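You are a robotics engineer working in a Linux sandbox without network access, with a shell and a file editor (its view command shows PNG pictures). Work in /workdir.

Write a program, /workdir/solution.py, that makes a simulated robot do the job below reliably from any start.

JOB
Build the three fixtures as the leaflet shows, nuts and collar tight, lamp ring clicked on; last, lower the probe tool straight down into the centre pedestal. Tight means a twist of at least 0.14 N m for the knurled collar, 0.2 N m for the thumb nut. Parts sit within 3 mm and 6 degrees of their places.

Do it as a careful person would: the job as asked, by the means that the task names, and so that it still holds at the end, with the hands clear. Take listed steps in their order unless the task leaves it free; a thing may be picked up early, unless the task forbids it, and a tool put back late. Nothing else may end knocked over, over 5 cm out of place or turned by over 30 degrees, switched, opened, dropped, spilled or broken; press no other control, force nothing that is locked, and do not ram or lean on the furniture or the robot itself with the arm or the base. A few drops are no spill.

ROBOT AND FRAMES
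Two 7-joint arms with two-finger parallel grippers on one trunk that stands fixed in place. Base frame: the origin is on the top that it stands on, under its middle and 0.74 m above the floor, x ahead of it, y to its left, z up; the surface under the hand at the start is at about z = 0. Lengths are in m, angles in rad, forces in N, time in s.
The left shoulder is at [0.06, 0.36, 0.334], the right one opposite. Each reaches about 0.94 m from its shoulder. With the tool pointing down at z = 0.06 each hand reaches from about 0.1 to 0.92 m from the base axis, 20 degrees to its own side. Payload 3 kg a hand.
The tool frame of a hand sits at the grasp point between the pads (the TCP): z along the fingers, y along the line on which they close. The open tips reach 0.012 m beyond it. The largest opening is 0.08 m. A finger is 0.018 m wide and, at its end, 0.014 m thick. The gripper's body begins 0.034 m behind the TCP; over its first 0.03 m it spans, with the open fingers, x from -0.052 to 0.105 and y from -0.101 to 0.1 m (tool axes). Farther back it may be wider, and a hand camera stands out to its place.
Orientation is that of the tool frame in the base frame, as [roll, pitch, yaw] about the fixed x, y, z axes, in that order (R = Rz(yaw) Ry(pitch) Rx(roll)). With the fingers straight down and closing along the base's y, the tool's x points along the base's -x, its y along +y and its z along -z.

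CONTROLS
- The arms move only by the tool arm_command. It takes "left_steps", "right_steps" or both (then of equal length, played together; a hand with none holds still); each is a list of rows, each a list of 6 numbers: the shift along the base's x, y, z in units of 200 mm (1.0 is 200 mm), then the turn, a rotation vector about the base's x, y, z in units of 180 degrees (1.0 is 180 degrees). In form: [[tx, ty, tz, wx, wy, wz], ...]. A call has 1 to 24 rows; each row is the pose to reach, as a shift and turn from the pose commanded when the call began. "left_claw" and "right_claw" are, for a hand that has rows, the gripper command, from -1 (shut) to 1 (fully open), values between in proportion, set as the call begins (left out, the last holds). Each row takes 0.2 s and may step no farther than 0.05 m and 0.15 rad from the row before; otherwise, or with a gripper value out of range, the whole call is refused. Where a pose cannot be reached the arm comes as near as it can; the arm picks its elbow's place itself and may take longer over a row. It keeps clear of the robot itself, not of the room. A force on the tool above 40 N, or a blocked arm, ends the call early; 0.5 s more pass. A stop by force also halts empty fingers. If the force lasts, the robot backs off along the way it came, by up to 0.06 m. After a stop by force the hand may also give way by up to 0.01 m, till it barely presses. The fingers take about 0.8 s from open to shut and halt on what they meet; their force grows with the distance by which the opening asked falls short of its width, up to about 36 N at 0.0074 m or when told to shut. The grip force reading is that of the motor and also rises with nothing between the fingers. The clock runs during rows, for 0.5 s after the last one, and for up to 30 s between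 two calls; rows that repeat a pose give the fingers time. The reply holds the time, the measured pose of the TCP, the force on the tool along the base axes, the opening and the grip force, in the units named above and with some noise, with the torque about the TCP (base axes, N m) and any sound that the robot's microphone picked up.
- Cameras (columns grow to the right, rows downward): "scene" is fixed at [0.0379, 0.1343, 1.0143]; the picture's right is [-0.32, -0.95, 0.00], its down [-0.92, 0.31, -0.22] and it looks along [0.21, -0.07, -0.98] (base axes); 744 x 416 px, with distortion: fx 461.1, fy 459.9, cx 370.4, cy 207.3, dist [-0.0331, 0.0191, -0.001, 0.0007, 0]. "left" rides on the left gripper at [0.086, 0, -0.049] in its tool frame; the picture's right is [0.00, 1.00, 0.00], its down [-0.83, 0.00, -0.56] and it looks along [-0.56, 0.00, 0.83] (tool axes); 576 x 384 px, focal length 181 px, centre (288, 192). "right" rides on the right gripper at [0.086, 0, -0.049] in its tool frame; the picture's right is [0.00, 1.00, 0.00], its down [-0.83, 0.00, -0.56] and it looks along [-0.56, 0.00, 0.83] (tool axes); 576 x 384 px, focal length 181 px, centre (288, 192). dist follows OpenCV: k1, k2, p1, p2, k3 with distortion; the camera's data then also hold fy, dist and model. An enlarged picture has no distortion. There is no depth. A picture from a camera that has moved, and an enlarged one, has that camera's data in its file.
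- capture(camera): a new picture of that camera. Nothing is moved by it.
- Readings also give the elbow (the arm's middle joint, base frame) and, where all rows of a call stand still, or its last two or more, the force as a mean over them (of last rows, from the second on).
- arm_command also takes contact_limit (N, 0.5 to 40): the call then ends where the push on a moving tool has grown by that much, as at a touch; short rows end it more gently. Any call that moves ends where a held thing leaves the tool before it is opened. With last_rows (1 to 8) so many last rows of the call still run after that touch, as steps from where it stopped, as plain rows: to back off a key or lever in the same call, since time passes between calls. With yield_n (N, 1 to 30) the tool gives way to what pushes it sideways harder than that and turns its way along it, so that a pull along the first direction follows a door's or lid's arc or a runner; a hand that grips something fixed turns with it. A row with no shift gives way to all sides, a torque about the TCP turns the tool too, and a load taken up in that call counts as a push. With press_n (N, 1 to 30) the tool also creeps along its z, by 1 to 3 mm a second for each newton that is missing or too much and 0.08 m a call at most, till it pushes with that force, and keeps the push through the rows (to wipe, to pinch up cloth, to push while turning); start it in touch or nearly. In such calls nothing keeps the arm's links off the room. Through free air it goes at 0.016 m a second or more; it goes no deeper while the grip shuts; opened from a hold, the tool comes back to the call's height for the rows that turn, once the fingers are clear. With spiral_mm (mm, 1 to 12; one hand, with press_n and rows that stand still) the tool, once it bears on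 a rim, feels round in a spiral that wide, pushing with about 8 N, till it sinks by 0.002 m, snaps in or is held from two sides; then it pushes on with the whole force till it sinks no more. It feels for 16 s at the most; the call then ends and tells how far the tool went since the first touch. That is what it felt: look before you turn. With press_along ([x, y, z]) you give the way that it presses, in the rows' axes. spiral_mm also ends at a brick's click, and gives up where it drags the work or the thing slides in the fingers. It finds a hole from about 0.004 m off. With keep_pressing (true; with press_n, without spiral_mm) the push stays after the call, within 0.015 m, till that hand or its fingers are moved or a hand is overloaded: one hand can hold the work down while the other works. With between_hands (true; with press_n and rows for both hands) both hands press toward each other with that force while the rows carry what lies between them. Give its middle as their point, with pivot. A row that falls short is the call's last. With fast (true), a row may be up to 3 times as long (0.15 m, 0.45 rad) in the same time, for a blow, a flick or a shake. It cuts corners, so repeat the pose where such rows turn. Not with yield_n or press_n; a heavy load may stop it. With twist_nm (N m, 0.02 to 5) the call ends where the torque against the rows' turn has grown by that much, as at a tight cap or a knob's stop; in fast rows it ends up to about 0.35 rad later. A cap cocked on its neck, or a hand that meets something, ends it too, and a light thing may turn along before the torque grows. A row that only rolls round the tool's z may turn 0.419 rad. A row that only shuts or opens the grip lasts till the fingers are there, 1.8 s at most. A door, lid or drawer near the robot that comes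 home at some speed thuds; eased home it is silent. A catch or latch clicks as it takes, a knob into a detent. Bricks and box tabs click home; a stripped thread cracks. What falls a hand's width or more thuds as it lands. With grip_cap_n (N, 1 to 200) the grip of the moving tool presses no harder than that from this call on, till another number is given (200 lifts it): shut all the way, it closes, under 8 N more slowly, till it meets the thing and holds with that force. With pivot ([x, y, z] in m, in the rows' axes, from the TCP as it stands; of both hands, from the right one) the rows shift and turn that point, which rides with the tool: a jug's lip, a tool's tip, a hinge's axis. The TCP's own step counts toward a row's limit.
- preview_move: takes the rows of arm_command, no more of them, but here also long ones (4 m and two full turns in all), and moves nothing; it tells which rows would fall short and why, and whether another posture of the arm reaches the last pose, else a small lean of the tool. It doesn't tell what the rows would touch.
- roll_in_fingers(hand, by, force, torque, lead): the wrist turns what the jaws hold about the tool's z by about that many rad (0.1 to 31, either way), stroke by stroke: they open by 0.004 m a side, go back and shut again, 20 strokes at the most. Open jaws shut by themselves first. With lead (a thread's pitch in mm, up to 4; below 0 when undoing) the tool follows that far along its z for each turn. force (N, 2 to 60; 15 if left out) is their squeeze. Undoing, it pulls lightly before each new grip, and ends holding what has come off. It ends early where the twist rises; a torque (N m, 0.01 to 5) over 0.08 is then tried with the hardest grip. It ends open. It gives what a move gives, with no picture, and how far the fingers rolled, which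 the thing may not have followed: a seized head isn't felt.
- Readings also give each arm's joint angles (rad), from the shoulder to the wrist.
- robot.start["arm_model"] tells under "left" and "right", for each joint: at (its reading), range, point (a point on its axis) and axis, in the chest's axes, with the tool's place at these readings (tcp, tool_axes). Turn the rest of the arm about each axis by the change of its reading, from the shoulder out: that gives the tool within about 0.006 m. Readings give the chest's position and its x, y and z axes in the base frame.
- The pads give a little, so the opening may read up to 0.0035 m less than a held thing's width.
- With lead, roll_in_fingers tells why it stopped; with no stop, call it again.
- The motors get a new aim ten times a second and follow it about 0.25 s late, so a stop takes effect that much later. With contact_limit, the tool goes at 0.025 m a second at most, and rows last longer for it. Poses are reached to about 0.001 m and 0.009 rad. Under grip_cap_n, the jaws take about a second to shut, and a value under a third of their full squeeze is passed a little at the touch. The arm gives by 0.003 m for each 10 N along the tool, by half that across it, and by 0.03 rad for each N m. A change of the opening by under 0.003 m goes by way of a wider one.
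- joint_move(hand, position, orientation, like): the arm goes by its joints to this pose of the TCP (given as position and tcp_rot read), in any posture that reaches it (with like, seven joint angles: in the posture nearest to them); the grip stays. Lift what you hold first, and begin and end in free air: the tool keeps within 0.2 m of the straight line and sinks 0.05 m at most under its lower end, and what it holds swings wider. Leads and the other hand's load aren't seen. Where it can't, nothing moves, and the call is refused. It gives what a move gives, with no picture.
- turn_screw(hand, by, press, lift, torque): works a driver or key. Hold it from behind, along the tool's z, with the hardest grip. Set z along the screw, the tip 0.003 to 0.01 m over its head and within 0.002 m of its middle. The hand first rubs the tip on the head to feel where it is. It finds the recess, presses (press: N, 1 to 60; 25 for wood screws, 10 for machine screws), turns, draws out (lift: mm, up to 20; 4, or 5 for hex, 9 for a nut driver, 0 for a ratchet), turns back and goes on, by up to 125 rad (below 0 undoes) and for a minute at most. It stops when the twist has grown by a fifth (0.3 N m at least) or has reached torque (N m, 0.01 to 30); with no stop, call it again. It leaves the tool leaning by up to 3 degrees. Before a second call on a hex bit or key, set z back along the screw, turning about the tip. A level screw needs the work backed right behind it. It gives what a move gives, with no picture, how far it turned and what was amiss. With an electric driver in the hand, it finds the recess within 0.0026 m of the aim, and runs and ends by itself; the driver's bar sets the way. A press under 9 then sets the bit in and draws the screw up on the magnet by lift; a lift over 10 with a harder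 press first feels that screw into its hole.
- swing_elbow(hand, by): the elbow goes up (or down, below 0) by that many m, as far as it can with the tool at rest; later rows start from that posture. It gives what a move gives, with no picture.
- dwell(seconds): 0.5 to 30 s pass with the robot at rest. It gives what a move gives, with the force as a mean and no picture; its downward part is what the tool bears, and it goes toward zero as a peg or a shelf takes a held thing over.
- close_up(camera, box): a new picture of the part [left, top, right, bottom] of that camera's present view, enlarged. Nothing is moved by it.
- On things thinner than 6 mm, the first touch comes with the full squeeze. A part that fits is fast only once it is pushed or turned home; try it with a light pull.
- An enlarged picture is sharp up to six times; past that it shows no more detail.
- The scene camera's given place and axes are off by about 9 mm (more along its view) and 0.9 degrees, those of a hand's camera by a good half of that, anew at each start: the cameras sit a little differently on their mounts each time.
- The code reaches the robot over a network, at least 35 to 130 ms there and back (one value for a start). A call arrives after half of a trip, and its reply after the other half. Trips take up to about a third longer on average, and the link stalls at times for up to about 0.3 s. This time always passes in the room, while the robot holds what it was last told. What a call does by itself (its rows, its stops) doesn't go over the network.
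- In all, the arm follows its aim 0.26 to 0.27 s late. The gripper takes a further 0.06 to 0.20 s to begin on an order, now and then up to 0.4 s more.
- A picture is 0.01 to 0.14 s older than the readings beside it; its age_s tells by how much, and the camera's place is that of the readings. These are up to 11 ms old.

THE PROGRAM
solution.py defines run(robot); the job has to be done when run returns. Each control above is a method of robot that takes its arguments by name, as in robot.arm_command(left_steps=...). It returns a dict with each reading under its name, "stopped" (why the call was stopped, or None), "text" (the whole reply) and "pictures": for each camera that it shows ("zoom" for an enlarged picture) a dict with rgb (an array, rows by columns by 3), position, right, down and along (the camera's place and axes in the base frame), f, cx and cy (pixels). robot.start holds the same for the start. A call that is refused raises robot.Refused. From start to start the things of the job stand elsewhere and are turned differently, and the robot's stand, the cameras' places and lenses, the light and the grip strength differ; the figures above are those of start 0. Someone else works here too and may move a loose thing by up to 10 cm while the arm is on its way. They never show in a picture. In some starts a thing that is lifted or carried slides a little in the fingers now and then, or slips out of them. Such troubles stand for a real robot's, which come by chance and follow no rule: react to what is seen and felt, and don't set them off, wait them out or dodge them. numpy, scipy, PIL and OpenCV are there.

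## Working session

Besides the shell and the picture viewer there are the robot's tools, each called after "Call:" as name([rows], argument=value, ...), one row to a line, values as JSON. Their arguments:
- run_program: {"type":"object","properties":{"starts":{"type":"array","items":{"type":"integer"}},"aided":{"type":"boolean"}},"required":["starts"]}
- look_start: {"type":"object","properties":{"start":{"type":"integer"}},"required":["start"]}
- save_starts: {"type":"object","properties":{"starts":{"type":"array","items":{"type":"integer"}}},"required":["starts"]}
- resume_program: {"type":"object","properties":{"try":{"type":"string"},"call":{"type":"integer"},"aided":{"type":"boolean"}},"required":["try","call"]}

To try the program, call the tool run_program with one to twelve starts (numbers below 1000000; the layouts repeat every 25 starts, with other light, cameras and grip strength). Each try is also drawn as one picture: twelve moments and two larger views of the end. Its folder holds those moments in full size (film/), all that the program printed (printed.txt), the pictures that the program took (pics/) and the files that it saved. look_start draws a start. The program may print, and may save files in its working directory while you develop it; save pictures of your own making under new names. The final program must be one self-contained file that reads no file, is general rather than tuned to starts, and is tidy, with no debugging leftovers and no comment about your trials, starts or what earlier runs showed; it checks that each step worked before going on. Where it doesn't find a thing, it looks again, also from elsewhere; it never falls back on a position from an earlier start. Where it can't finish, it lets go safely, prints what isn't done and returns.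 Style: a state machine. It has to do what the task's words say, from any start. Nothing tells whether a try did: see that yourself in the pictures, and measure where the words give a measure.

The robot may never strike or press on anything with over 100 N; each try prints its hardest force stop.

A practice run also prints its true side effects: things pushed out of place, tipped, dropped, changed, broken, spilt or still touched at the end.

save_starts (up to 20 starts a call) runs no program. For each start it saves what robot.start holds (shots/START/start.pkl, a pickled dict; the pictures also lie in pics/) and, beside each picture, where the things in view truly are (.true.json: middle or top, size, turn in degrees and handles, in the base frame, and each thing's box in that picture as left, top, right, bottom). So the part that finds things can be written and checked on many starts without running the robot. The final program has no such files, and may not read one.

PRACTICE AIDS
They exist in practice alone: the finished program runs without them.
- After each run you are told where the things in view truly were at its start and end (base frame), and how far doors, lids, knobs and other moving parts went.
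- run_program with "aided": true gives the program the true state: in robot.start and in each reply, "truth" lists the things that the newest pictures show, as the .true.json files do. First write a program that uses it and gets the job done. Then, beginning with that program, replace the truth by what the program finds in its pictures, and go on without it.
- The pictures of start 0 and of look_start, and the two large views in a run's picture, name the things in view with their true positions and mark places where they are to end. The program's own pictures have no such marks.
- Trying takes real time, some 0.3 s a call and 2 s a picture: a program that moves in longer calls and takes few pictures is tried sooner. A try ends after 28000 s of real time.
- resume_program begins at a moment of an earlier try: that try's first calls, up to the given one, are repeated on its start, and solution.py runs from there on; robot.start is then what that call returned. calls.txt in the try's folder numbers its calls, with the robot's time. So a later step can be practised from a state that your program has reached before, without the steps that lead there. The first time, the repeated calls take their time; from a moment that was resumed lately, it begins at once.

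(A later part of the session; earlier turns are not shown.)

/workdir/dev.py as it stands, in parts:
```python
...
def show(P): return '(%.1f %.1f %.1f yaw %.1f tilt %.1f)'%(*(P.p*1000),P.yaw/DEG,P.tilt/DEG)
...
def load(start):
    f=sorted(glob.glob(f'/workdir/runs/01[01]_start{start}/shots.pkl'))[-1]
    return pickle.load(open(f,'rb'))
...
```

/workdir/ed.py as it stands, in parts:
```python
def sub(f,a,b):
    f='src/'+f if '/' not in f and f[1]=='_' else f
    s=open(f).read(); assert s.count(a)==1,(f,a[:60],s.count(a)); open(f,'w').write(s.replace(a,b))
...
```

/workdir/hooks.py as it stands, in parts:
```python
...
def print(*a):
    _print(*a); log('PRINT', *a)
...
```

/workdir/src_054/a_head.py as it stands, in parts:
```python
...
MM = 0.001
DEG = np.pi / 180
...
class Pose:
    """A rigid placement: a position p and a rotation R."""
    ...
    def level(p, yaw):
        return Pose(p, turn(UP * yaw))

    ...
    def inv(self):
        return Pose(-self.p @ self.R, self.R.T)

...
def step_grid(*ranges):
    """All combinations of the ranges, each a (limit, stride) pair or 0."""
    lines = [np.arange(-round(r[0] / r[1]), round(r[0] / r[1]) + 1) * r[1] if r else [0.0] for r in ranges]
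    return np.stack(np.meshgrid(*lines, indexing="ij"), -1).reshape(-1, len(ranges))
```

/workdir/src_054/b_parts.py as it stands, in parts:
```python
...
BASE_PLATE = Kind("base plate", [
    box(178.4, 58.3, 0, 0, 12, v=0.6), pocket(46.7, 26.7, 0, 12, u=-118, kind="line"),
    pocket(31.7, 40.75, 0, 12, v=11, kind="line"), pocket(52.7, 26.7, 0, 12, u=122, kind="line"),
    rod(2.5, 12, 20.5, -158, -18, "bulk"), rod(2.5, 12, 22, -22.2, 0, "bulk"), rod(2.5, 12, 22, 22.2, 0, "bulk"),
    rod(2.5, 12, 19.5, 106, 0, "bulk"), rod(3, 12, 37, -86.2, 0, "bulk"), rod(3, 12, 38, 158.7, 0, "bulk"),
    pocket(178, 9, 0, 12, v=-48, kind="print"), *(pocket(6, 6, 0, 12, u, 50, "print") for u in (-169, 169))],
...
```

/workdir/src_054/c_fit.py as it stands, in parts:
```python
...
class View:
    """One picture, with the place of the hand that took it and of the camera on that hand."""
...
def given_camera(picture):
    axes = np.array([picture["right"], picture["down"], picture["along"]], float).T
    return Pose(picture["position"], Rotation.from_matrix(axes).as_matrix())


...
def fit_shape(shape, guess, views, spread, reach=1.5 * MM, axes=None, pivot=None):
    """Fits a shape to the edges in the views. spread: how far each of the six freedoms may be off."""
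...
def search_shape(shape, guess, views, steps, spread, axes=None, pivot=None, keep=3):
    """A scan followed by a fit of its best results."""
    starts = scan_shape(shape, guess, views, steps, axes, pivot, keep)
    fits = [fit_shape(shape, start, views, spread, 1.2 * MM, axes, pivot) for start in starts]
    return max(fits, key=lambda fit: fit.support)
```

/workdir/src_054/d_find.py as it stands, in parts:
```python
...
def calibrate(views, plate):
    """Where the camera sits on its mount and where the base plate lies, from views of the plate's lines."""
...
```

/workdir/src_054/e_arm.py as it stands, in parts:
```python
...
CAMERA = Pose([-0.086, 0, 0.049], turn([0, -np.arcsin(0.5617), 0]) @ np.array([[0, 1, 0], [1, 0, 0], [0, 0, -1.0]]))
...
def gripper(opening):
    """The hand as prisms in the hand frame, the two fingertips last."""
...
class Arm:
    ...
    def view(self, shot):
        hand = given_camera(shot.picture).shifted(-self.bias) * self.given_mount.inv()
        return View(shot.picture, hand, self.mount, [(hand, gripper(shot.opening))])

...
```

```bash
cd /workdir && cat dev.py | head -40; python3 - <<'E'
import cv2,numpy as np
d='runs/054_start94/pics/'
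ims=[cv2.resize(cv2.imread(d+'%03d_zoom.png'%i),(396,264)) for i in (18,21,23,26,28,39,41,44,46,49)]
cv2.imwrite('v/a.png',np.vstack([np.hstack(ims[:5]),np.hstack(ims[5:])]))
print(cv2.imread(d+'018_zoom.png').shape)
E
cat runs/054_start94/pics/039_zoom.json; cat src/c_fit.py | sed -n 1,260p
```

```text
import os; os.environ["OMP_NUM_THREADS"]=os.environ["OPENBLAS_NUM_THREADS"]="1"
"""helpers for offline work"""
import pickle,glob,os
from PIL import Image
from mont import mont
_src=''.join(open(f).read() for f in sorted(glob.glob('/workdir/src/[a-y]_*.py')))
exec(compile(_src,'solution_src','exec'))
np.set_printoptions(precision=2,suppress=True,linewidth=200)
def overlay(view,items,gamma=0.7,crop=None,scale=1,size=None):
    im=(255*(view.smooth/255)**gamma).astype(np.uint8)
    if scale!=1: im=cv2.resize(im,None,fx=scale,fy=scale,interpolation=cv2.INTER_CUBIC)
    allp=[]
    for shape,pose in items:
        e=Edges(shape,pose,view,0.6*MM,np.clip(shape_size(shape)/25,0.6*MM,3*MM))
        if not len(e.points): continue
        e.match(0.4*MM); ok=(np.abs(e.errors(pose))<np.maximum(0.45*MM,1.1*e.scale))&(e.weight>0.25)
        allp.append(e.pixels)
        for p,o in zip(e.pixels,ok):
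            cv2.circle(im,tuple(int(round(x*16)) for x in (p+.5)*scale-.5),12,(0,255,0) if o else (255,0,255),-1,cv2.LINE_AA,4)
    I=Image.fromarray(im)
    if crop and allp:
        a=np.vstack(allp)*scale; lo=a.min(0)-crop; hi=a.max(0)+crop
        I=I.crop((int(max(lo[0],0)),int(max(lo[1],0)),int(min(hi[0],I.width)),int(min(hi[1],I.height))))
    if size:
        k=min(size[0]/I.width,size[1]/I.height); I=I.resize((int(I.width*k),int(I.height*k)),Image.LANCZOS)
    return I.rotate(180)
def show(P): return '(%.1f %.1f %.1f yaw %.1f tilt %.1f)'%(*(P.p*1000),P.yaw/DEG,P.tilt/DEG)
import json
def load(start):
    f=sorted(glob.glob(f'/workdir/runs/01[01]_start{start}/shots.pkl'))[-1]
    return pickle.load(open(f,'rb'))
class FakeArm(Arm):
    def __init__(s,S,h):
        s.hand=h; s.side=1 if h=='left' else -1; s.mount=CAMERA; s.S=[x for x in S if x['hand']==h]
        for x in s.S:
            seen=given_camera(x['pic'])*CAMERA.inv()
            x['shot']=Shot(x['pic'],Pose(x['read'] if 'read' in x else seen.p-x['bias'],seen.R),x['opening'])
        s.shots=[x['shot'] for x in s.S if x['tag'] in('full','cal')]; s.match_readings()
    def views(s,tag): return [s.view(x['shot']) for x in s.S if x['tag']==tag]
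def arms(st):
(384, 576, 3)
{"position": [0.226, -0.1501, 0.1642], "right": [0.2214, 0.9752, -0.0005], "down": [0.8075, -0.1831, 0.5608], "along": [0.5468, -0.1247, -0.8279], "f": 395.1, "cx": 288.0, "cy": 283.6, "age_s": 0.078}# ---------------------------------------------------------------- pictures and edge fitting

class View:
    """One picture, with the place of the hand that took it and of the camera on that hand."""

    def __init__(self, picture, hand, mount, blockers=()):
        self.f = picture["f"]
        self.middle = np.array([picture["cx"], picture["cy"]]) - 0.5
        self.size = np.array(picture["rgb"].shape[1::-1])
        self.hand, self.camera = hand, hand * mount
        self.blockers, self.known, self.fields = list(blockers), np.zeros(self.size[::-1], np.float32), {}
        self.smooth = cv2.GaussianBlur(picture["rgb"].astype(np.float32), (0, 0), 0.8)
        self.grey = np.median(np.log(self.smooth[::6, ::6].reshape(-1, 3) + 8), 0)

    def behind(self, blockers):
        """The same view, with more things (pose, shape) in the way."""
        view = copy(self)
        view.blockers = self.blockers + blockers
        return view

    def hull(self, points):
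        """The pixels within the outline of the points."""
        mask, (pixels, depth) = np.zeros(self.size[::-1], np.uint8), self.project(points)
        if depth.max() > 0.03:
            cv2.fillConvexPoly(mask, cv2.convexHull(np.round(pixels[depth > 0.03]).astype(np.int32)), 1)
        return mask > 0

    def silhouette(self, pose, shape):
        """The pixels that the shape covers."""
        return np.any([self.hull(pose.to_world(prism.rims)) for prism in shape if prism.kind in ("solid", "bulk", "print")], 0)

    def field(self, blur):
        """The directions of the edges that are not yet accounted for, blurred by so many pixels."""
        if blur not in self.fields:
            self.fields[blur] = edge_field(self.smooth, self.known, blur)
        return self.fields[blur]

    def project(self, points, camera=None):
        q = (camera or self.camera).to_local(points)
        depth = np.maximum(q[..., 2], 1e-3)
        return self.middle + self.f * q[..., :2] / depth[..., None], depth

    def inside(self, pixels, margin=2):
        return ((pixels >= margin) & (pixels <= self.size - 1 - margin)).all(-1)

    def sample(self, pixels, image=None):
        pixels = np.clip(pixels, -9, 9999).astype(np.float32)
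        flat = pixels.reshape(len(pixels), -1, 2)
        image = self.smooth if image is None else image
        found = cv2.remap(image, flat, None, cv2.INTER_LINEAR, borderMode=cv2.BORDER_REPLICATE)
        return found.reshape(pixels.shape[:-1] + image.shape[2:])

    def on_plane(self, pixels, z):
        rays = np.c_[(np.atleast_2d(pixels) - self.middle) / self.f, np.ones(len(np.atleast_2d(pixels)))]
        rays = rays @ self.camera.R.T
        return self.camera.p + rays * ((z - self.camera.p[2]) / rays[:, 2:])


def given_camera(picture):
    axes = np.array([picture["right"], picture["down"], picture["along"]], float).T
    return Pose(picture["position"], Rotation.from_matrix(axes).as_matrix())


RAY_STEPS = np.array([1.2, 2.2, 3.5, 5, 7, 10, 13, 17, 21, 26, 32, 38, 45, 53, 62, 72]) * MM


def hidden(points, eye, pose, shape, margin):
    """Which points the shape at this pose hides from the eye."""
    points, eye = pose.to_local(points), pose.to_local(eye)
    rays, covered = unit(eye - points), np.zeros(len(points), bool)
    gaps = distance(shape, points[:, None] + rays[:, None] * (np.array([9, 27, 45, 63]) * MM)[:, None])
    near = gaps.min(1, initial=1) < 9 * MM + margin
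    covered[near] = distance(shape, points[near, None] + rays[near, None] * RAY_STEPS[:, None]).min(1, initial=1) < margin
    return covered


def visible_edges(shape, pose, view, spacing):
    """The shape's edge points that the view sees: points and tangents (part frame), prism numbers."""
    eye = pose.to_local(view.camera.p)
    points, tangents, owners = [], [], []
    for number, prism in enumerate(shape):
        if prism.kind in ("bulk", "print"):
            continue
        xy, normals = prism.outline(spacing)
        along = np.c_[-normals[:, 1], normals[:, 0], np.zeros(len(xy))]
        facing = ((eye[:2] - xy) * normals).sum(1) > 0.15 * np.abs(eye[2] - prism.low)
        every = np.ones(len(xy), bool)
        face_on = (eye[2] > prism.high) != (prism.kind == "under")
        rings = [(prism.high, every if face_on else facing & (prism.kind == "solid"))]
        if prism.kind == "solid":
            rings.append((prism.low, facing if eye[2] > prism.low else every))
            fine, outward = prism.outline(0.15 * MM if prism.corner > 0.4 * MM else spacing)
            if (np.abs(eye[:2] - prism.centre) > prism.half).any():
                ahead = prism.centre - eye[:2]
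                rays = fine - eye[:2]
                bearing = np.arctan2(rays @ [-ahead[1], ahead[0]], rays @ ahead)
                heights = np.arange(prism.low + 0.8 * MM, prism.high - 0.7 * MM, spacing)
                if np.linalg.norm(ahead) > 0.3 * abs(eye[2] - prism.high):
                    for k in (bearing.argmin(), bearing.argmax()):
                        points.append(np.c_[np.tile(fine[k], (len(heights), 1)), heights])
                        tangents.append(np.tile(UP, (len(heights), 1)))
                        owners.append(np.full(len(heights), number))
        for z, keep in rings:
            points.append(np.c_[xy, np.full(len(xy), z)][keep])
            tangents.append(along[keep])
            owners.append(np.full(keep.sum(), number))
    points, tangents, owners = np.vstack(points), np.vstack(tangents), np.concatenate(owners)
    world = pose.to_world(points)
    recessed = np.array([prism.kind == "rim" for prism in shape])[owners] & (distance(shape, points) < -MM)
    keep = view.inside(view.project(world)[0], 4) & (recessed | ~hidden(world, view.camera.p, pose, shape, -0.25 * MM))
    for other_pose, other_shape in view.blockers:
        keep &= ~hidden(world, view.camera.p, other_pose, other_shape, 0.5 * MM)
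    return points[keep], tangents[keep], owners[keep]


class Edges:
    """The edge strength across each visible edge point of a shape in one view."""

    def __init__(self, shape, pose, view, reach, spacing):
        self.view = view
        self.points, tangents, self.owners = visible_edges(shape, pose, view, spacing)
        if len(self.points) == 0:
            return
        world = pose.to_world(self.points)
        self.pixels, depth = view.project(world)
        along = unit(view.project(world + tangents @ pose.R.T * 0.1 * MM)[0] - self.pixels + 1e-9)
        self.normals = along[:, ::-1] * [1, -1]
        self.scale = depth / view.f
        width = min(reach / np.median(self.scale) + 1.5, 110)
        self.offsets = np.arange(-round(2 * width), round(2 * width) + 1) / 2
        wide = np.arange(-round(2 * width) - 6, round(2 * width) + 7) / 2
        spots = self.pixels[:, None] + wide[:, None] * self.normals[:, None]
        profile = sum(view.sample(spots + k * along[:, None]) for k in (-1.5, 0, 1.5)) / 3
        before, after = profile[:, 3:-9], profile[:, 9:-3]
        self.response = np.linalg.norm(after - before, axis=-1)
        level = np.maximum(np.linalg.norm(before, axis=-1), np.linalg.norm(after, axis=-1))
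        self.strength = self.response / (level + 40)
        printed = np.array([prism.kind == "line" for prism in shape])[self.owners]
        if printed.any():
            grey = profile[printed].mean(-1)
            self.response[printed] = (grey[:, :-12] + grey[:, 12:]) / 2 - grey[:, 6:-6]
            sides = np.minimum(grey[:, :-12], grey[:, 12:])
            self.strength[printed] = np.maximum(sides - grey[:, 6:-6], 0) / (sides + 25)
        self.strength *= view.inside(spots[:, 6:-6]) * (1 - view.sample(spots[:, 6:-6], view.known))

    def match(self, reach):
        """For each point the best edge near it: its pixel and how much it counts."""
        r, rows = self.response, np.arange(len(self.points))
        peak = np.zeros(r.shape, bool)
        peak[:, 1:-1] = (r[:, 1:-1] >= r[:, :-2]) & (r[:, 1:-1] > r[:, 2:])
        distance = self.offsets * self.scale[:, None]
        width = np.maximum(reach, 1.5 * self.scale)[:, None]
        merit = peak * self.strength / (self.strength + 0.25) * np.exp(-(distance / width) ** 2)
        k = np.clip(merit.argmax(1), 1, r.shape[1] - 2)
        left, top, right = r[rows, k - 1], r[rows, k], r[rows, k + 1]
        nudge = np.clip((left - right) / np.minimum(2 * (left - 2 * top + right), -1e-6), -0.5, 0.5)
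        self.found = self.pixels + (self.offsets[k] + nudge / 2)[:, None] * self.normals
        self.weight = np.clip((self.strength[rows, k] - 0.025) / 0.07, 0, 1) * peak[rows, k]

    def errors(self, pose, camera=None):
        pixels = self.view.project(pose.to_world(self.points), camera)[0]
        return ((pixels - self.found) * self.normals).sum(1) * self.scale


def nudged(pose, step, axes, pivot):
    """The pose shifted and turned by a step of six numbers, given along axes and about a pivot."""
    R = turn(axes @ step[3:])
    return Pose(pivot + R @ (pose.p - pivot) + axes @ step[:3], R @ pose.R)


# The share of a shape's edges that a picture confirms by chance.
CHANCE = 0.38


class Fit:
    """A fitted pose, with the share of the expected edges that the pictures confirm."""

    def __init__(self, pose, support, count):
        self.pose, self.support, self.count = pose, support, count

    @property
    def evidence(self):
        """By how many points the confirmed edges outweigh the missing ones."""
        return (self.support - CHANCE) * self.count


def fit_shape(shape, guess, views, spread, reach=1.5 * MM, axes=None, pivot=None):
    """Fits a shape to the edges in the views. spread: how far each of the six freedoms may be off."""
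    axes = np.eye(3) if axes is None else axes
    pivot = guess.p if pivot is None else pivot
    spread = np.maximum(np.array(spread, float), 1e-7)
    spacing = np.clip(shape_size(shape) / 25, 0.6 * MM, 5 * MM)
    step = np.zeros(6)
    reaches = [r for r in np.array([5, 3, 2, 1.2, 0.8]) * MM if r < reach]
    for reach in [reach] + reaches + [0.5 * MM, 0.4 * MM]:
        pose = nudged(guess, step, axes, pivot)
        sets = [Edges(shape, pose, view, 1.5 * reach, spacing) for view in views]
        sets = [edges for edges in sets if len(edges.points)]
        if not sets:
            return Fit(guess, 0.0, 0)
        for edges in sets:
            edges.match(reach)
        weight = np.concatenate([edges.weight for edges in sets])
        pixel = np.concatenate([edges.scale for edges in sets])

        def errors(trial):
            placed = nudged(guess, trial, axes, pivot)
            return np.concatenate([edges.errors(placed) for edges in sets])

        error = errors(step)
        slope = np.array([errors(step + 1e-5 * e) - error for e in np.eye(6)]).T / 1e-5
        noise = np.maximum(reach / 2.5, 0.6 * pixel)
        change = np.zeros(6)
        for _ in range(6):
            w = 0.15 * weight / (noise ** 2 + (error + slope @ change) ** 2)
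            system = slope.T @ (slope * w[:, None]) + np.diag(spread ** -2)
            change = np.linalg.solve(system, -slope.T @ (w * error) - step / spread ** 2)
        step = step + change
    confirmed = (np.abs(errors(step)) < np.maximum(0.45 * MM, 1.1 * pixel)) * np.minimum(2 * weight, 1)
    known = np.concatenate([edges.view.sample(edges.pixels, edges.view.known) for edges in sets])
    return Fit(nudged(guess, step, axes, pivot), float(np.mean(np.maximum(confirmed, known * CHANCE))), len(confirmed))


def shifted_samples(image, view, points, shifts):
    """The image's values at the points, in one row for each shift of them."""
    x, y, z = np.float32(view.camera.to_local(points).T[:, None]) + np.float32(shifts @ view.camera.R).T[..., None]
    scale = view.f / np.maximum(z, 1e-3)
    return cv2.remap(image, x * scale + float(view.middle[0]), y * scale + float(view.middle[1]), cv2.INTER_LINEAR)


def scan_scores(shape, guess, views, steps, axes, pivot, blur=0.45 * MM):
    """How well the shape's edges match after each of many small steps (rows of six numbers)."""
    score = np.zeros(len(steps))
    for view in views:
        points, tangents, _ = visible_edges(shape, guess, view, max(shape_size(shape) / 14, 2.2 * blur))
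        if len(points) == 0:
            continue
        world = guess.to_world(points)
        pixels = view.project(world)[0]
        along = unit(view.project(world + tangents @ guess.R.T * 0.1 * MM)[0] - pixels + 1e-9)
        doubled = np.float32([along[:, 1] ** 2 - along[:, 0] ** 2, -2 * along[:, 0] * along[:, 1]])
        field = view.field(round(max(blur * view.f / view.project(pivot)[1], 0.7), 1))
        for rotation in np.unique(steps[:, 3:], axis=0):
            chosen = np.flatnonzero((steps[:, 3:] == rotation).all(1))
            turned = nudged(guess, np.r_[0, 0, 0, rotation], axes, pivot)
            found = shifted_samples(field, view, turned.to_world(points), steps[chosen, :3] @ axes.T)
            score[chosen] += np.maximum(found[..., 0] * doubled[0] + found[..., 1] * doubled[1], 0).mean(1)
    return score


def scan_shape(shape, guess, views, steps, axes=None, pivot=None, keep=1):
    """Tries many small steps (rows of six numbers) and returns the poses whose edges match best."""
    axes = np.eye(3) if axes is None else axes
    pivot = guess.p if pivot is None else pivot
    size, score = shape_size(shape), scan_scores(shape, guess, views, steps, axes, pivot)
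    weights = np.array([1, 1, 1, size, size, size])
    best = []
    while len(best) < keep and score.max() > -1:
        k = score.argmax()
        best.append(nudged(guess, steps[k], axes, pivot))
```

View /workdir/v/a.png

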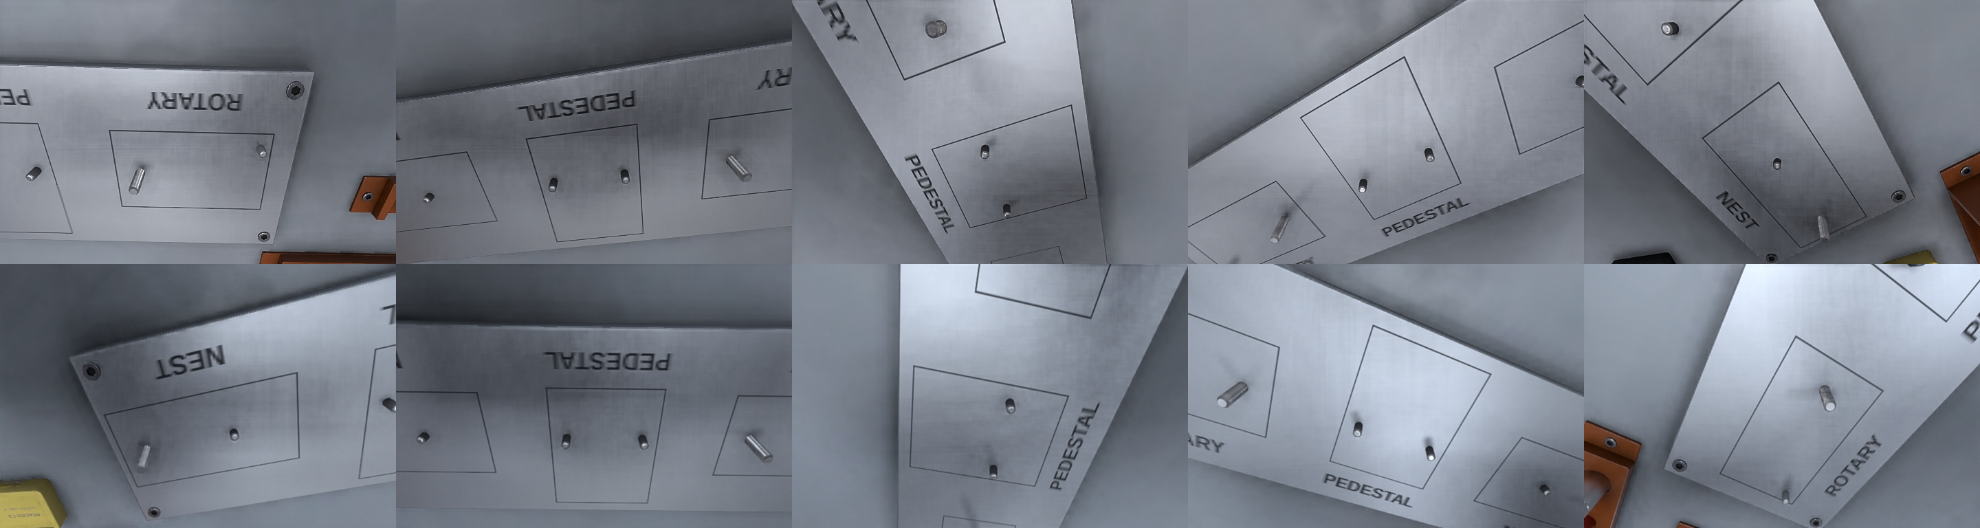

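```bash
cd /workdir && grep -n "def match_readings" -A32 src/e_arm.py | cut -c1-200; grep -n "def shoot" -A22 src/e_arm.py | cut -c1-200; sed -n 260,300p src/c_fit.py; grep -n "^def find_plate" -A26 src/d_find.py; grep -n "^BASE_PLATE" -A8 src/b_parts.py
cat > t17.py <<'E'
from dev import *
import sys,time
def pic(d,i):
    p=json.load(open(d+'%03d_zoom.json'%i)); p['rgb']=np.array(Image.open(d+'%03d_zoom.png'%i).convert('RGB')); return p
d='runs/054_start94/pics/'
plate=Pose.level((0.31,-0.05,0),-90*DEG)
for ids in ((18,21,23,26,28),(39,41,44,46,49)):
    for i in ids:
        p=pic(d,i); hand=given_camera(p)*CAMERA.inv(); view=View(p,hand,CAMERA)
        for steps in (step_grid((18 * MM, 1.5 * MM), (18 * MM, 1.5 * MM), (8 * MM, 4 * MM), 0, 0, 0),step_grid((30 * MM, 1.5 * MM), (30 * MM, 1.5 * MM), (16 * MM, 4 * MM), 0, 0, (2*DEG,DEG))):
            t=time.time()
            fit = search_shape(BASE_PLATE.shape, plate, [view], steps, [0.01, 0.01, 0.01, 0.02, 0.02, 0.03], pivot=view.hand.p * [1, 1, 0])
            print(i,show(fit.pose),'%.2f'%fit.support,fit.count,'%.1fs'%(time.time()-t))
E
python3 t17.py
```

```text
264:    def match_readings(self):
265-        """Finds by how much the places given with the pictures differ from the arm's readings."""
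266-        given = [given_camera(shot.picture) for shot in self.shots]
267-        misses = [camera.p - (shot.pose * CAMERA).p for camera, shot in zip(given, self.shots)]
268-        rows = [np.c_[np.eye(3), camera.R[:, 2]] for camera in given] + [[0, 0, 0.1, 0]]
269-        x = np.linalg.lstsq(np.vstack(rows), np.r_[np.concatenate(misses), 0], rcond=None)[0]
270-        self.bias, self.given_mount = x[:3], CAMERA * Pose(UP * x[3])
271-
272-    def view(self, shot):
273-        hand = given_camera(shot.picture).shifted(-self.bias) * self.given_mount.inv()
274-        return View(shot.picture, hand, self.mount, [(hand, gripper(shot.opening))])
275-
276-    def shoot(self, window=None):
277-        """A picture, or an enlarged window (left, top, right, bottom) of it."""
278-        if window is None:
279-            picture = self.link.call("capture", camera=self.hand)["pictures"][self.hand]
280-        else:
281-            picture = self.link.call("close_up", camera=self.hand, box=[int(x) for x in window])["pictures"]["zoom"]
282-        return Shot(picture, self.pose, self.opening)
283-
284-    def look(self, points, margin=4):
285-        """The sharpest picture that shows all the points."""
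286-        q = (self.pose * self.mount).to_local(np.atleast_2d(points))
287-        pixels = np.clip(PICTURE / 2 + FOCAL * q[:, :2] / np.maximum(q[:, 2:], 0.01), 0, PICTURE)
288-        low, high = pixels.min(0) - margin, pixels.max(0) + margin
289-        size = np.ceil(np.clip(((high - low) / PICTURE).max(), 1 / 6, 1) * 192) * PICTURE / 192
290-        corner = np.clip(np.round((low + high - size) / 2), 0, PICTURE - size)
291-        return self.shoot(np.r_[corner, corner + size])
292-
293-
276:    def shoot(self, window=None):
277-        """A picture, or an enlarged window (left, top, right, bottom) of it."""
278-        if window is None:
279-            picture = self.link.call("capture", camera=self.hand)["pictures"][self.hand]
280-        else:
281-            picture = self.link.call("close_up", camera=self.hand, box=[int(x) for x in window])["pictures"]["zoom"]
282-        return Shot(picture, self.pose, self.opening)
283-
284-    def look(self, points, margin=4):
285-        """The sharpest picture that shows all the points."""
286-        q = (self.pose * self.mount).to_local(np.atleast_2d(points))
287-        pixels = np.clip(PICTURE / 2 + FOCAL * q[:, :2] / np.maximum(q[:, 2:], 0.01), 0, PICTURE)
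288-        low, high = pixels.min(0) - margin, pixels.max(0) + margin
289-        size = np.ceil(np.clip(((high - low) / PICTURE).max(), 1 / 6, 1) * 192) * PICTURE / 192
290-        corner = np.clip(np.round((low + high - size) / 2), 0, PICTURE - size)
291-        return self.shoot(np.r_[corner, corner + size])
292-
293-
        best.append(nudged(guess, steps[k], axes, pivot))
        score[np.linalg.norm((steps - steps[k]) * weights, axis=1) < 2.2 * MM] = -1
    return best or [guess]


def edge_field(image, known, blur):
    """Edge direction at each pixel as a doubled angle, its length saturating with contrast."""
    gx, gy = (cv2.Sobel(image, cv2.CV_32F, *d, ksize=3, scale=0.125) for d in ((1, 0), (0, 1)))
    xx, yy, xy = (gx * gx).sum(-1), (gy * gy).sum(-1), (gx * gy).sum(-1)
    floor = (0.03 * np.linalg.norm(image, axis=-1) + 1.5) ** 2
    field = np.dstack([xx - yy, 2 * xy]) * ((1 - known) / (xx + yy + floor))[..., None]
    return cv2.GaussianBlur(field.astype(np.float32), (0, 0), blur)


def search_shape(shape, guess, views, steps, spread, axes=None, pivot=None, keep=3):
    """A scan followed by a fit of its best results."""
    starts = scan_shape(shape, guess, views, steps, axes, pivot, keep)
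    fits = [fit_shape(shape, start, views, spread, 1.2 * MM, axes, pivot) for start in starts]
    return max(fits, key=lambda fit: fit.support)


268:def find_plate(views):
269-    """The level pose of the base plate, if all the views agree on it, or None."""
270-    steps = step_grid((15 * MM, 1.5 * MM), (15 * MM, 1.5 * MM), (8 * MM, 4 * MM), 0, 0, 0)
271-    zone = np.array([(0.15, -0.3), (0.5, 0.3)])
272-    for start in chain(*(islice(candidates(BASE_PLATE, [view], zone), 3) for view in views)):
273-        pose = Pose.level(start.p, wrap(start.yaw + np.pi / 2, np.pi) - np.pi / 2)
274-        fits = [search_shape(BASE_PLATE.shape, pose, [view], steps, [0.01, 0.01, 0.01, 0.02, 0.02, 0.03], keep=1) for view in views]
275-        if np.mean([fit.support for fit in fits]) > 0.54:
276-            return Pose.level(np.mean([fit.pose.p for fit in fits], 0) * [1, 1, 0], np.mean([fit.pose.yaw for fit in fits]))
277-    return None
278-
279-
280-def find_leaflet(views, plate):
281-    """The best fit of the leaflet, which stands beyond the base plate and faces the robot."""
282-    guess = plate * Pose((0, 0.17, 0), turn([LEAFLET_SLOPE, 0, 0]))
283-    steps = step_grid((0.2, 4 * MM), (0.075, 3 * MM), 0, 0, 0, (18 * DEG, DEG))
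284-    spread = [5 * MM, 5 * MM, 0.3 * MM, 0.02, 0.002, 0.03]
285-    starts = scan_shape(LEAFLET.shape, guess, views, steps, plate.R, keep=4)
286-    return max((fit_shape(LEAFLET.shape, start, views, spread, 4 * MM, plate.R) for start in starts), key=lambda fit: fit.support)
287-
288-
289-def calibrate(views, plate):
290-    """Where the camera sits on its mount and where the base plate lies, from views of the plate's lines."""
291-    sets = []
292-    for view in views:
293-        steps = step_grid((18 * MM, 1.5 * MM), (18 * MM, 1.5 * MM), (8 * MM, 4 * MM), 0, 0, 0)
294-        fit = search_shape(BASE_PLATE.shape, plate, [view], steps, [0.01, 0.01, 0.01, 0.02, 0.02, 0.03], pivot=view.hand.p * [1, 1, 0])
51:BASE_PLATE = Kind("base plate", [
52-    box(178.4, 58.3, 0, 0, 12, v=0.6), pocket(46.7, 26.7, 0, 12, u=-118, kind="line"),
53-    pocket(31.7, 40.75, 0, 12, v=11, kind="line"), pocket(52.7, 26.7, 0, 12, u=122, kind="line"),
54-    rod(2.5, 12, 20.5, -158, -18, "bulk"), rod(2.5, 12, 22, -22.2, 0, "bulk"), rod(2.5, 12, 22, 22.2, 0, "bulk"),
55-    rod(2.5, 12, 19.5, 106, 0, "bulk"), rod(3, 12, 37, -86.2, 0, "bulk"), rod(3, 12, 38, 158.7, 0, "bulk"),
56-    pocket(178, 9, 0, 12, v=-48, kind="print"), *(pocket(6, 6, 0, 12, u, 50, "print") for u in (-169, 169))],
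57-    12, 360, pocket(170, 50, 0, 10))
58-PARTS_RACK = Kind("parts rack", [box(84.5, 16.5, 0, 3, 13.5), box(98.5, 16.6, 0, 0, 3)],
59-                  13.5, 180, pocket(80, 13, 0, 8), RUST)
18 (307.5 -48.4 4.2 yaw -90.0 tilt 0.6) 0.88 219 0.1s
18 (307.4 -48.4 4.2 yaw -90.0 tilt 0.6) 0.88 219 0.3s
21 (308.0 -48.2 4.7 yaw -90.0 tilt 0.5) 0.91 258 0.1s
21 (308.0 -48.2 4.7 yaw -90.1 tilt 0.5) 0.91 258 0.3s
23 (311.6 -47.9 5.9 yaw -90.2 tilt 1.0) 0.94 161 0.1s
23 (311.6 -47.9 5.9 yaw -90.2 tilt 1.0) 0.94 161 0.2s
26 (311.3 -51.7 5.0 yaw -90.0 tilt 1.3) 1.00 195 0.1s
26 (311.3 -51.7 5.0 yaw -90.0 tilt 1.3) 1.00 195 0.3s
28 (312.4 -48.4 5.0 yaw -90.2 tilt 0.6) 0.98 156 0.1s
28 (312.4 -48.4 5.0 yaw -90.2 tilt 0.6) 0.98 156 0.2s
39 (303.3 -45.1 6.4 yaw -89.9 tilt 1.0) 0.36 181 0.1s
39 (303.9 -40.9 13.4 yaw -89.9 tilt 0.1) 0.84 176 0.3s
41 (300.4 -42.8 11.0 yaw -90.0 tilt 2.0) 0.39 248 0.1s
41 (302.6 -42.4 13.0 yaw -89.9 tilt 0.1) 0.89 208 0.3s
44 (304.4 -56.9 13.4 yaw -89.8 tilt 1.6) 0.98 149 0.1s
44 (304.4 -57.0 13.5 yaw -89.8 tilt 1.5) 0.97 149 0.2s
46 (318.6 -52.5 12.7 yaw -89.8 tilt 0.9) 1.00 183 0.1s
46 (318.6 -52.5 12.7 yaw -89.8 tilt 0.8) 1.00 183 0.3s
49 (307.9 -58.0 13.4 yaw -89.8 tilt 0.7) 0.88 140 0.1s
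49 (307.9 -58.1 14.1 yaw -89.8 tilt 0.9) 0.91 140 0.2s
```

```bash
cd /workdir && cat ed.py && cat > p25.py <<'E'
from ed import *
sub('src/d_find.py','''        steps = step_grid((18 * MM, 1.5 * MM), (18 * MM, 1.5 * MM), (8 * MM, 4 * MM), 0, 0, 0)
        fit = search_shape(BASE_PLATE.shape, plate, [view], steps, [0.01, 0.01, 0.01, 0.02, 0.02, 0.03], pivot=view.hand.p * [1, 1, 0])
''','''        steps = step_grid((30 * MM, 1.5 * MM), (30 * MM, 1.5 * MM), (24 * MM, 3 * MM), 0, 0, (2 * DEG, DEG))
        fit = search_shape(BASE_PLATE.shape, plate, [view], steps, PLATE_SPREAD, pivot=view.hand.p * [1, 1, 0], keep=5)
''')
sub('src/d_find.py','''def find_plate(views):
    """The level pose of the base plate, if all the views agree on it, or None."""
    steps = step_grid((15 * MM, 1.5 * MM), (15 * MM, 1.5 * MM), (8 * MM, 4 * MM), 0, 0, 0)
''','''# How far the base plate may seem to be off in a view of a camera that is not yet calibrated.
PLATE_SPREAD = [0.01, 0.01, 0.01, 0.02, 0.02, 0.03]


def find_plate(views):
    """The level pose of the base plate, if all the views agree on it, or None."""
    steps = step_grid((27 * MM, 1.5 * MM), (27 * MM, 1.5 * MM), (20 * MM, 4 * MM), 0, 0, (2 * DEG, DEG))
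''')
sub('src/d_find.py','''steps, [0.01, 0.01, 0.01, 0.02, 0.02, 0.03], keep=1) for view in views]''','''steps, PLATE_SPREAD, keep=2) for view in views]''')
E
python3 p25.py; grep -n "^def candidates" -A32 src/d_find.py | cut -c1-200
cat > t18.py <<'E'
from dev import *
import sys,time,re
def pic(f):
    p=json.load(open(f[:-4]+'.json')); p['rgb']=np.array(Image.open(f).convert('RGB')); return p
def V(f,mount=CAMERA):
    p=pic(f); hand=given_camera(p)*CAMERA.inv(); return View(p,hand,mount,[(hand,gripper(0.08))])
for d in sys.argv[1:]:
    fs=sorted(glob.glob(d+'/pics/0[0-9][0-9]_*.png'))
    ov=[[f for f in fs if f.endswith(h+'.png') and '000_' not in f][0] for h in ('left','right')]
    t=time.time(); P=find_plate([V(f) for f in ov]); print(d,P and show(P),'%.1fs'%(time.time()-t))
    cal=[f for f in fs if 'zoom' in f and abs(json.load(open(f[:-4]+'.json'))['cy']-283.6)<0.5 and abs(json.load(open(f[:-4]+'.json'))['cx']-288)<0.5]
    for c in (cal[:5],cal[5:10]):
        if not P or len(c)<5: continue
        t=time.time(); r=calibrate([V(f) for f in c],P)
        if r:
            m=CAMERA.inv()*r[0]
            sup=[fit_shape(BASE_PLATE.shape,r[1],[V(f,r[0])],[1e-5]*6,0.5*MM).support for f in c]
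            print('   ',m.p*1000,Rotation.from_matrix(m.R).as_rotvec()/DEG,show(r[1]),np.array(sup),'%.1fs'%(time.time()-t))
        else: print('    NONE')
E
(python3 t18.py runs/054_* runs/053* > /tmp/o1 &  python3 t18.py runs/052_* runs/051_start4* > /tmp/o2; wait); cat /tmp/o1 /tmp/o2
```

```text
def sub(f,a,b):
    f='src/'+f if '/' not in f and f[1]=='_' else f
    s=open(f).read(); assert s.count(a)==1,(f,a[:60],s.count(a)); open(f,'w').write(s.replace(a,b))
def between(f,a,b,new):
    f='src/'+f if '/' not in f and f[1]=='_' else f
    s=open(f).read(); assert s.count(a)==1,(f,a,s.count(a)); i=s.index(a); j=s.index(b,i+1) if b else len(s); open(f,'w').write(s[:i]+new+s[j:])
72:def candidates(kind, views, zone, foot=0.0):
73-    """Level poses in the zone (two corners) at which edges and tint best match the thing's face."""
74-    pitch = MM if kind.size < 25 * MM else 1.5 * MM if kind.size < 90 * MM else 3 * MM
75-    low, high = np.min(zone, 0) - kind.size, np.max(zone, 0) + kind.size
76-    yaws = np.arange(0, kind.period, 2.5 * pitch / kind.size) if kind.period else np.zeros(1)
77-    face = [p.outline(pitch / 2) for p in kind.shape if p.kind not in ("bulk", "print", "under") and abs(p.high - kind.face) < 2 * MM]
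78-    outline = [np.vstack(x) for x in zip(*face)] + [kind.paint.outline(pitch)[0]]
79-    templates = (template(*(xy @ turn(UP * yaw)[:2, :2].T for xy in outline), int(kind.size / pitch) + 2, pitch) for yaw in yaws)
80-    layers = flatten(kind, views, foot + kind.face, low, high, pitch)
81-    for _, cell, number in best_matches(layers, templates, int(0.3 * kind.size / pitch) + 2):
82-        yield Pose.level(np.r_[low + cell * pitch, foot], yaws[number])
83-
84-
85-def lying_candidates(kind, rest, view):
86-    """Poses, with scores below zero, at which edges and tint best match the thing as it looks when it lies in this way."""
87-    pitch, foot = MM if kind.reach < 25 * MM else 1.5 * MM, 6 * MM
88-    z = foot + rest.to_world(kind.middle)[2]
89-    corners = view.on_plane(view.size * [(0, 0), (0, 1), (1, 0), (1, 1), (0.5, 0.5)], z)[:, :2]
90-    centre = corners[-1]
91-    low, high = np.maximum(corners.min(0), centre - 0.16), np.minimum(corners.max(0), centre + 0.16)
92-    span = 2 * np.pi if np.sin(rest.tilt) > 0.1 else kind.period
93-    yaws = np.arange(0, span, 2.5 * pitch / kind.reach) if span else np.zeros(1)
94-    free = copy(view)
95-    free.blockers = []
96-
97-    def look(yaw):
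98-        pose = Pose.level(np.r_[centre, foot], yaw) * rest
99-        points, tangents, _ = visible_edges(kind.shape, pose, free, pitch)
100-        points, ahead, paint = (view.on_plane(view.project(pose.to_world(local))[0], z)[:, :2] - centre
101-                                for local in (points, points + tangents * 0.1 * MM, paint_points(kind)))
102-        return template(points, unit(ahead - points + 1e-12)[:, ::-1] * [1, -1], paint, int(1.3 * kind.reach / pitch), pitch)
103-
104-    matches = best_matches(flatten(kind, [view], z, low, high, pitch), map(look, yaws), int(0.4 * kind.reach / pitch) + 2, 4)
runs/054_start24 (308.1 51.0 -0.0 yaw -90.1 tilt 0.0) 2.7s
    [ -1.02   1.31 -12.71] [ 0.2  -0.07 -0.28] (309.6 50.6 -0.0 yaw -90.0 tilt 0.0) [0.75 0.73 0.78 0.68 0.79] 2.8s
    [-0.47  0.41  8.71] [0.03 0.14 0.13] (309.6 51.3 0.0 yaw -90.0 tilt 0.0) [0.85 0.87 0.8  0.73 0.81] 2.9s
runs/054_start31 (305.5 -50.6 -0.0 yaw -89.6 tilt 0.0) 2.8s
    [ 7.72  2.32 -0.2 ] [ 0.16 -0.09  0.28] (309.2 -49.9 0.0 yaw -89.9 tilt 0.1) [0.72 0.87 0.77 0.66 0.8 ] 3.6s
    [-3.93  5.06 -7.34] [-0.06 -0.06  0.31] (308.3 -49.4 -0.0 yaw -90.0 tilt 0.0) [0.73 0.9  0.78 0.64 0.8 ] 3.9s
runs/054_start32 (314.8 -49.3 -0.0 yaw -90.0 tilt 0.0) 3.2s
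    [-1.09 -2.83 -5.4 ] [ 0.1   0.13 -0.3 ] (311.0 -50.0 -0.0 yaw -90.0 tilt 0.0) [0.8  0.85 0.75 0.9  0.8 ] 3.2s
    [  1.89  -0.63 -13.4 ] [ 0.35 -0.07  0.23] (312.1 -50.3 -0.0 yaw -90.0 tilt 0.0) [0.68 0.75 0.79 0.63 0.8 ] 3.2s
runs/054_start94 (307.7 -43.5 0.0 yaw -90.1 tilt 0.0) 2.9s
    [ 0.38 -0.14  5.51] [ 0.27 -0.45 -0.33] (309.9 -49.7 0.0 yaw -90.0 tilt 0.0) [0.8  0.89 0.78 0.89 0.8 ] 3.1s
    [-5.84 -1.   14.42] [ 0.15 -0.27  0.02] (309.8 -48.8 0.0 yaw -90.0 tilt 0.0) [0.76 0.89 0.79 0.93 0.81] 2.8s
runs/053_start69 (310.3 -48.9 -0.0 yaw -90.2 tilt 0.0) 2.5s
    [ 1.31  4.24 -4.38] [-0.43 -0.01  0.15] (309.5 -49.6 -0.0 yaw -90.1 tilt 0.0) [0.79 0.88 0.78 0.82 0.78] 2.7s
    [ 0.75 -5.34 -8.7 ] [ 0.1   0.13 -0.4 ] (308.8 -48.9 -0.0 yaw -90.0 tilt 0.0) [0.68 0.72 0.78 0.67 0.8 ] 2.8s
runs/052_start20 (310.3 -43.1 -0.0 yaw -89.9 tilt 0.0) 2.8s
    [ -5.41   3.42 -12.03] [-0.15 -0.03  0.  ] (310.6 -50.3 -0.0 yaw -90.0 tilt 0.0) [0.67 0.72 0.78 0.66 0.71] 3.0s
    [-4.46 -0.27  0.99] [ 0.4  -0.32  0.1 ] (311.4 -50.8 0.0 yaw -90.1 tilt 0.0) [0.67 0.79 0.8  0.72 0.8 ] 3.1s
runs/052_start22 (308.6 -48.9 -0.0 yaw -89.9 tilt 0.0) 2.8s
    [ 2.39  1.71 -7.52] [-0.05  0.25  0.25] (308.9 -50.5 -0.0 yaw -90.0 tilt 0.1) [0.82 0.8  0.76 0.7  0.74] 3.6s
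    [-4.91  0.74 -0.3 ] [ 0.39 -0.23 -0.03] (307.8 -50.0 0.0 yaw -90.0 tilt 0.0) [0.7  0.82 0.8  0.73 0.81] 4.1s
runs/052_start23 (310.0 -46.7 0.0 yaw -89.8 tilt 0.0) 3.0s
    [ -0.1   -0.68 -10.42] [0.05 0.07 0.2 ] (310.1 -51.1 -0.0 yaw -90.0 tilt 0.0) [0.67 0.8  0.78 0.7  0.74] 3.2s
    [-8.91 -0.12  6.08] [-0.15  0.05  0.05] (309.8 -52.0 0.0 yaw -90.0 tilt 0.0) [0.71 0.84 0.77 0.88 0.79] 3.5s
runs/052_start69 (310.2 -49.4 -0.0 yaw -90.2 tilt 0.0) 2.9s
    [ 0.88  4.26 -4.38] [-0.42  0.11  0.12] (309.5 -49.6 -0.0 yaw -90.0 tilt 0.0) [0.8  0.87 0.78 0.82 0.77] 3.2s
    [ 0.87 -5.2  -8.85] [ 0.14  0.1  -0.45] (308.9 -49.0 -0.0 yaw -90.0 tilt 0.0) [0.67 0.72 0.78 0.63 0.78] 2.9s
runs/051_start44 (303.7 -47.3 0.0 yaw -89.8 tilt 0.0) 2.5s
    [-5.22  1.99  6.98] [0.27 0.47 0.12] (309.3 -50.6 0.0 yaw -90.0 tilt 0.0) [0.76 0.87 0.79 0.71 0.75] 2.9s
    [-0.32  4.79 10.73] [ 0.31 -0.19 -0.03] (308.2 -51.2 0.0 yaw -89.9 tilt 0.0) [0.79 0.87 0.79 0.79 0.82] 2.9s
```

```bash
cd /workdir && ./ls1 runs/054_start24 runs/054_start31 runs/054_start32; grep -n -B6 -A3 "passed its limit" runs/054_start32/log.txt | cut -c1-230
```

```text
== runs/054_start24
S4 103s rotary base: dragL search×2 insp seatR
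S20 197s pedestal block: fetchR seatL spiral
S36 307s nest base: seatL [is not where was] search×2 insp seatL spiral
S75 1060s chrome barrel: fetchL seatR spiral
S91 1141s steel plate: insp refused fetchL seatR
S170 1543s knurled collar: fetchL fetchL seatL
== runs/054_start31
S30 209s nest base: dragR [could not be slid] search×2 insp refused fetchL seatL spiral
S82 1071s chrome barrel: seatL spiral
S103 1200s brass core: seatL [slipped out of fingers] search×2 insp fetchL refused [way was blocked] insp fetchL passL seatL seatL
S146 1580s blue ring: dragL search×2 insp refused fetchL seatL
S168 1741s spring contact: seatL spiral
S178 1838s green cell: seatR [is not where was] search×2 insp fetchL seatR
S221 2259s lamp ring: fetchL seatL spiral
S264 2474s stylus tool: seatR spiral
== runs/054_start32
S4 96s rotary base: seatR [is not where was] search×2 insp seatR
S19 193s pedestal block: fetchR seatR 40N! 40N! spiral
S35 310s nest base: dragR search×2 insp dragR [could not be slid] search×2 insp dragR [could not be slid] search×2 insp fetchL refused fetchL seatL
S101 1205s chrome barrel: seatL spiral
S111 1245s steel plate: insp fetchL seatL spiral
S138 1415s blue ring: fetchR seatL spiral
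S196 1950s lamp ring: dragL search×2 insp fetchL seatR
S245 2209s stylus tool: seatR spiral
167-   #121 preview ok
168-   #122 t195 r4   -> (308.6 -49.3 67.4 y179.9 t0.2) o27.2 F[-0.3, -0.2, 0.5] T[0.0, -0.01, 0.02] q[0.8,0.2,0.1,2.7,-0.1,0.2,-2.2] 
169-S30 #122 ALIGN pedestal block real 249 
170-  FIT25 in_hand pedestal block sup 0.81 n357 d=[-0.09  0.1   0.12] (319.7 -48.8 37.1 y-90.0 t0.2)
171-    slid 0.81 0.82 [ 0.12 -0.1   0.21] [-0.42  0.08  0.06]
172-S31 #123 INSERT pedestal block real 250 
173:  *#124 t196 r4   -> (310.7 -49.5 58.5 y179.9 t0.2) o27.3 F[-0.4, -0.7, 0.0] T[0.03, -0.03, 0.01] q[0.8,0.2,0.1,2.7,-0.1,0.2,-2.2] stop row 4: the force on the tool passed its limit at 40 N (the readings are from after the sto
174-   #125 t198 r4   -> (310.7 -49.3 58.3 y179.9 t0.2) o27.2 F[0.3, 0.7, 2.4] T[0.01, 0.01, -0.01] q[0.8,0.2,0.1,2.7,-0.1,0.2,-2.2] 
175-   #126 t199 r4   -> (310.8 -49.1 58.0 y179.9 t0.3) o27.4 F[-2.2, -2.4, 10.8] T[-0.18, 0.06, -0.01] q[0.8,0.2,0.1,2.7,-0.1,0.2,-2.2] 
176-   #127 t201 r4   -> (310.5 -49.1 57.9 y179.9 t0.4) o27.2 F[1.5, -0.2, 18.8] T[-0.24, 0.02, 0.02] q[0.8,0.2,0.1,2.7,-0.1,0.2,-2.2] 
177-  *#128 t202 r7  {'contact_limit': 7} -> (309.5 -49.1 58.2 y179.9 t0.5) o27.1 F[1.4, 1.1, 1.8] T[-0.04, 0.02, 0.03] q[0.8,0.2,0.1,2.7,-0.1,0.2,-2.1] stop row 2: TOUCH
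178:  *#129 t207 r3  {'press_n': 10, 'press_along': [0, 0, -1], 'spiral_mm': 2} -> (306.2 -50.4 46.0 y179.9 t0.1) o27.6 F[0.3, 0.6, -0.6] T[0.03, -0.01, -0.02] q[0.8,0.3,0.1,2.7,-0.1,0.2,-2.1] the right: [-0.0032, -0.0008, -0.0121
179-  *#130 t219 r3  {'press_n': 10, 'press_along': [0, 0, -1], 'spiral_mm': 2} -> (306.5 -50.0 34.3 y179.9 t0.0) o27.6 F[-1.0, -1.5, 7.6] T[0.0, -0.04, -0.02] q[0.8,0.3,0.1,2.7,-0.2,0.1,-2.1] 
180-S32 #130 RELEASE pedestal block real 303 height -7.72
181-   #131 t221 r1  {'right_claw': -0.12} -> (306.3 -50.2 34.3 y179.9 t0.1) o35.5 F[-0.5, -0.3, 0.4] T[-0.02, -0.01, 0.0] q[0.8,0.3,0.1,2.7,-0.2,0.1,-2.1] 
```

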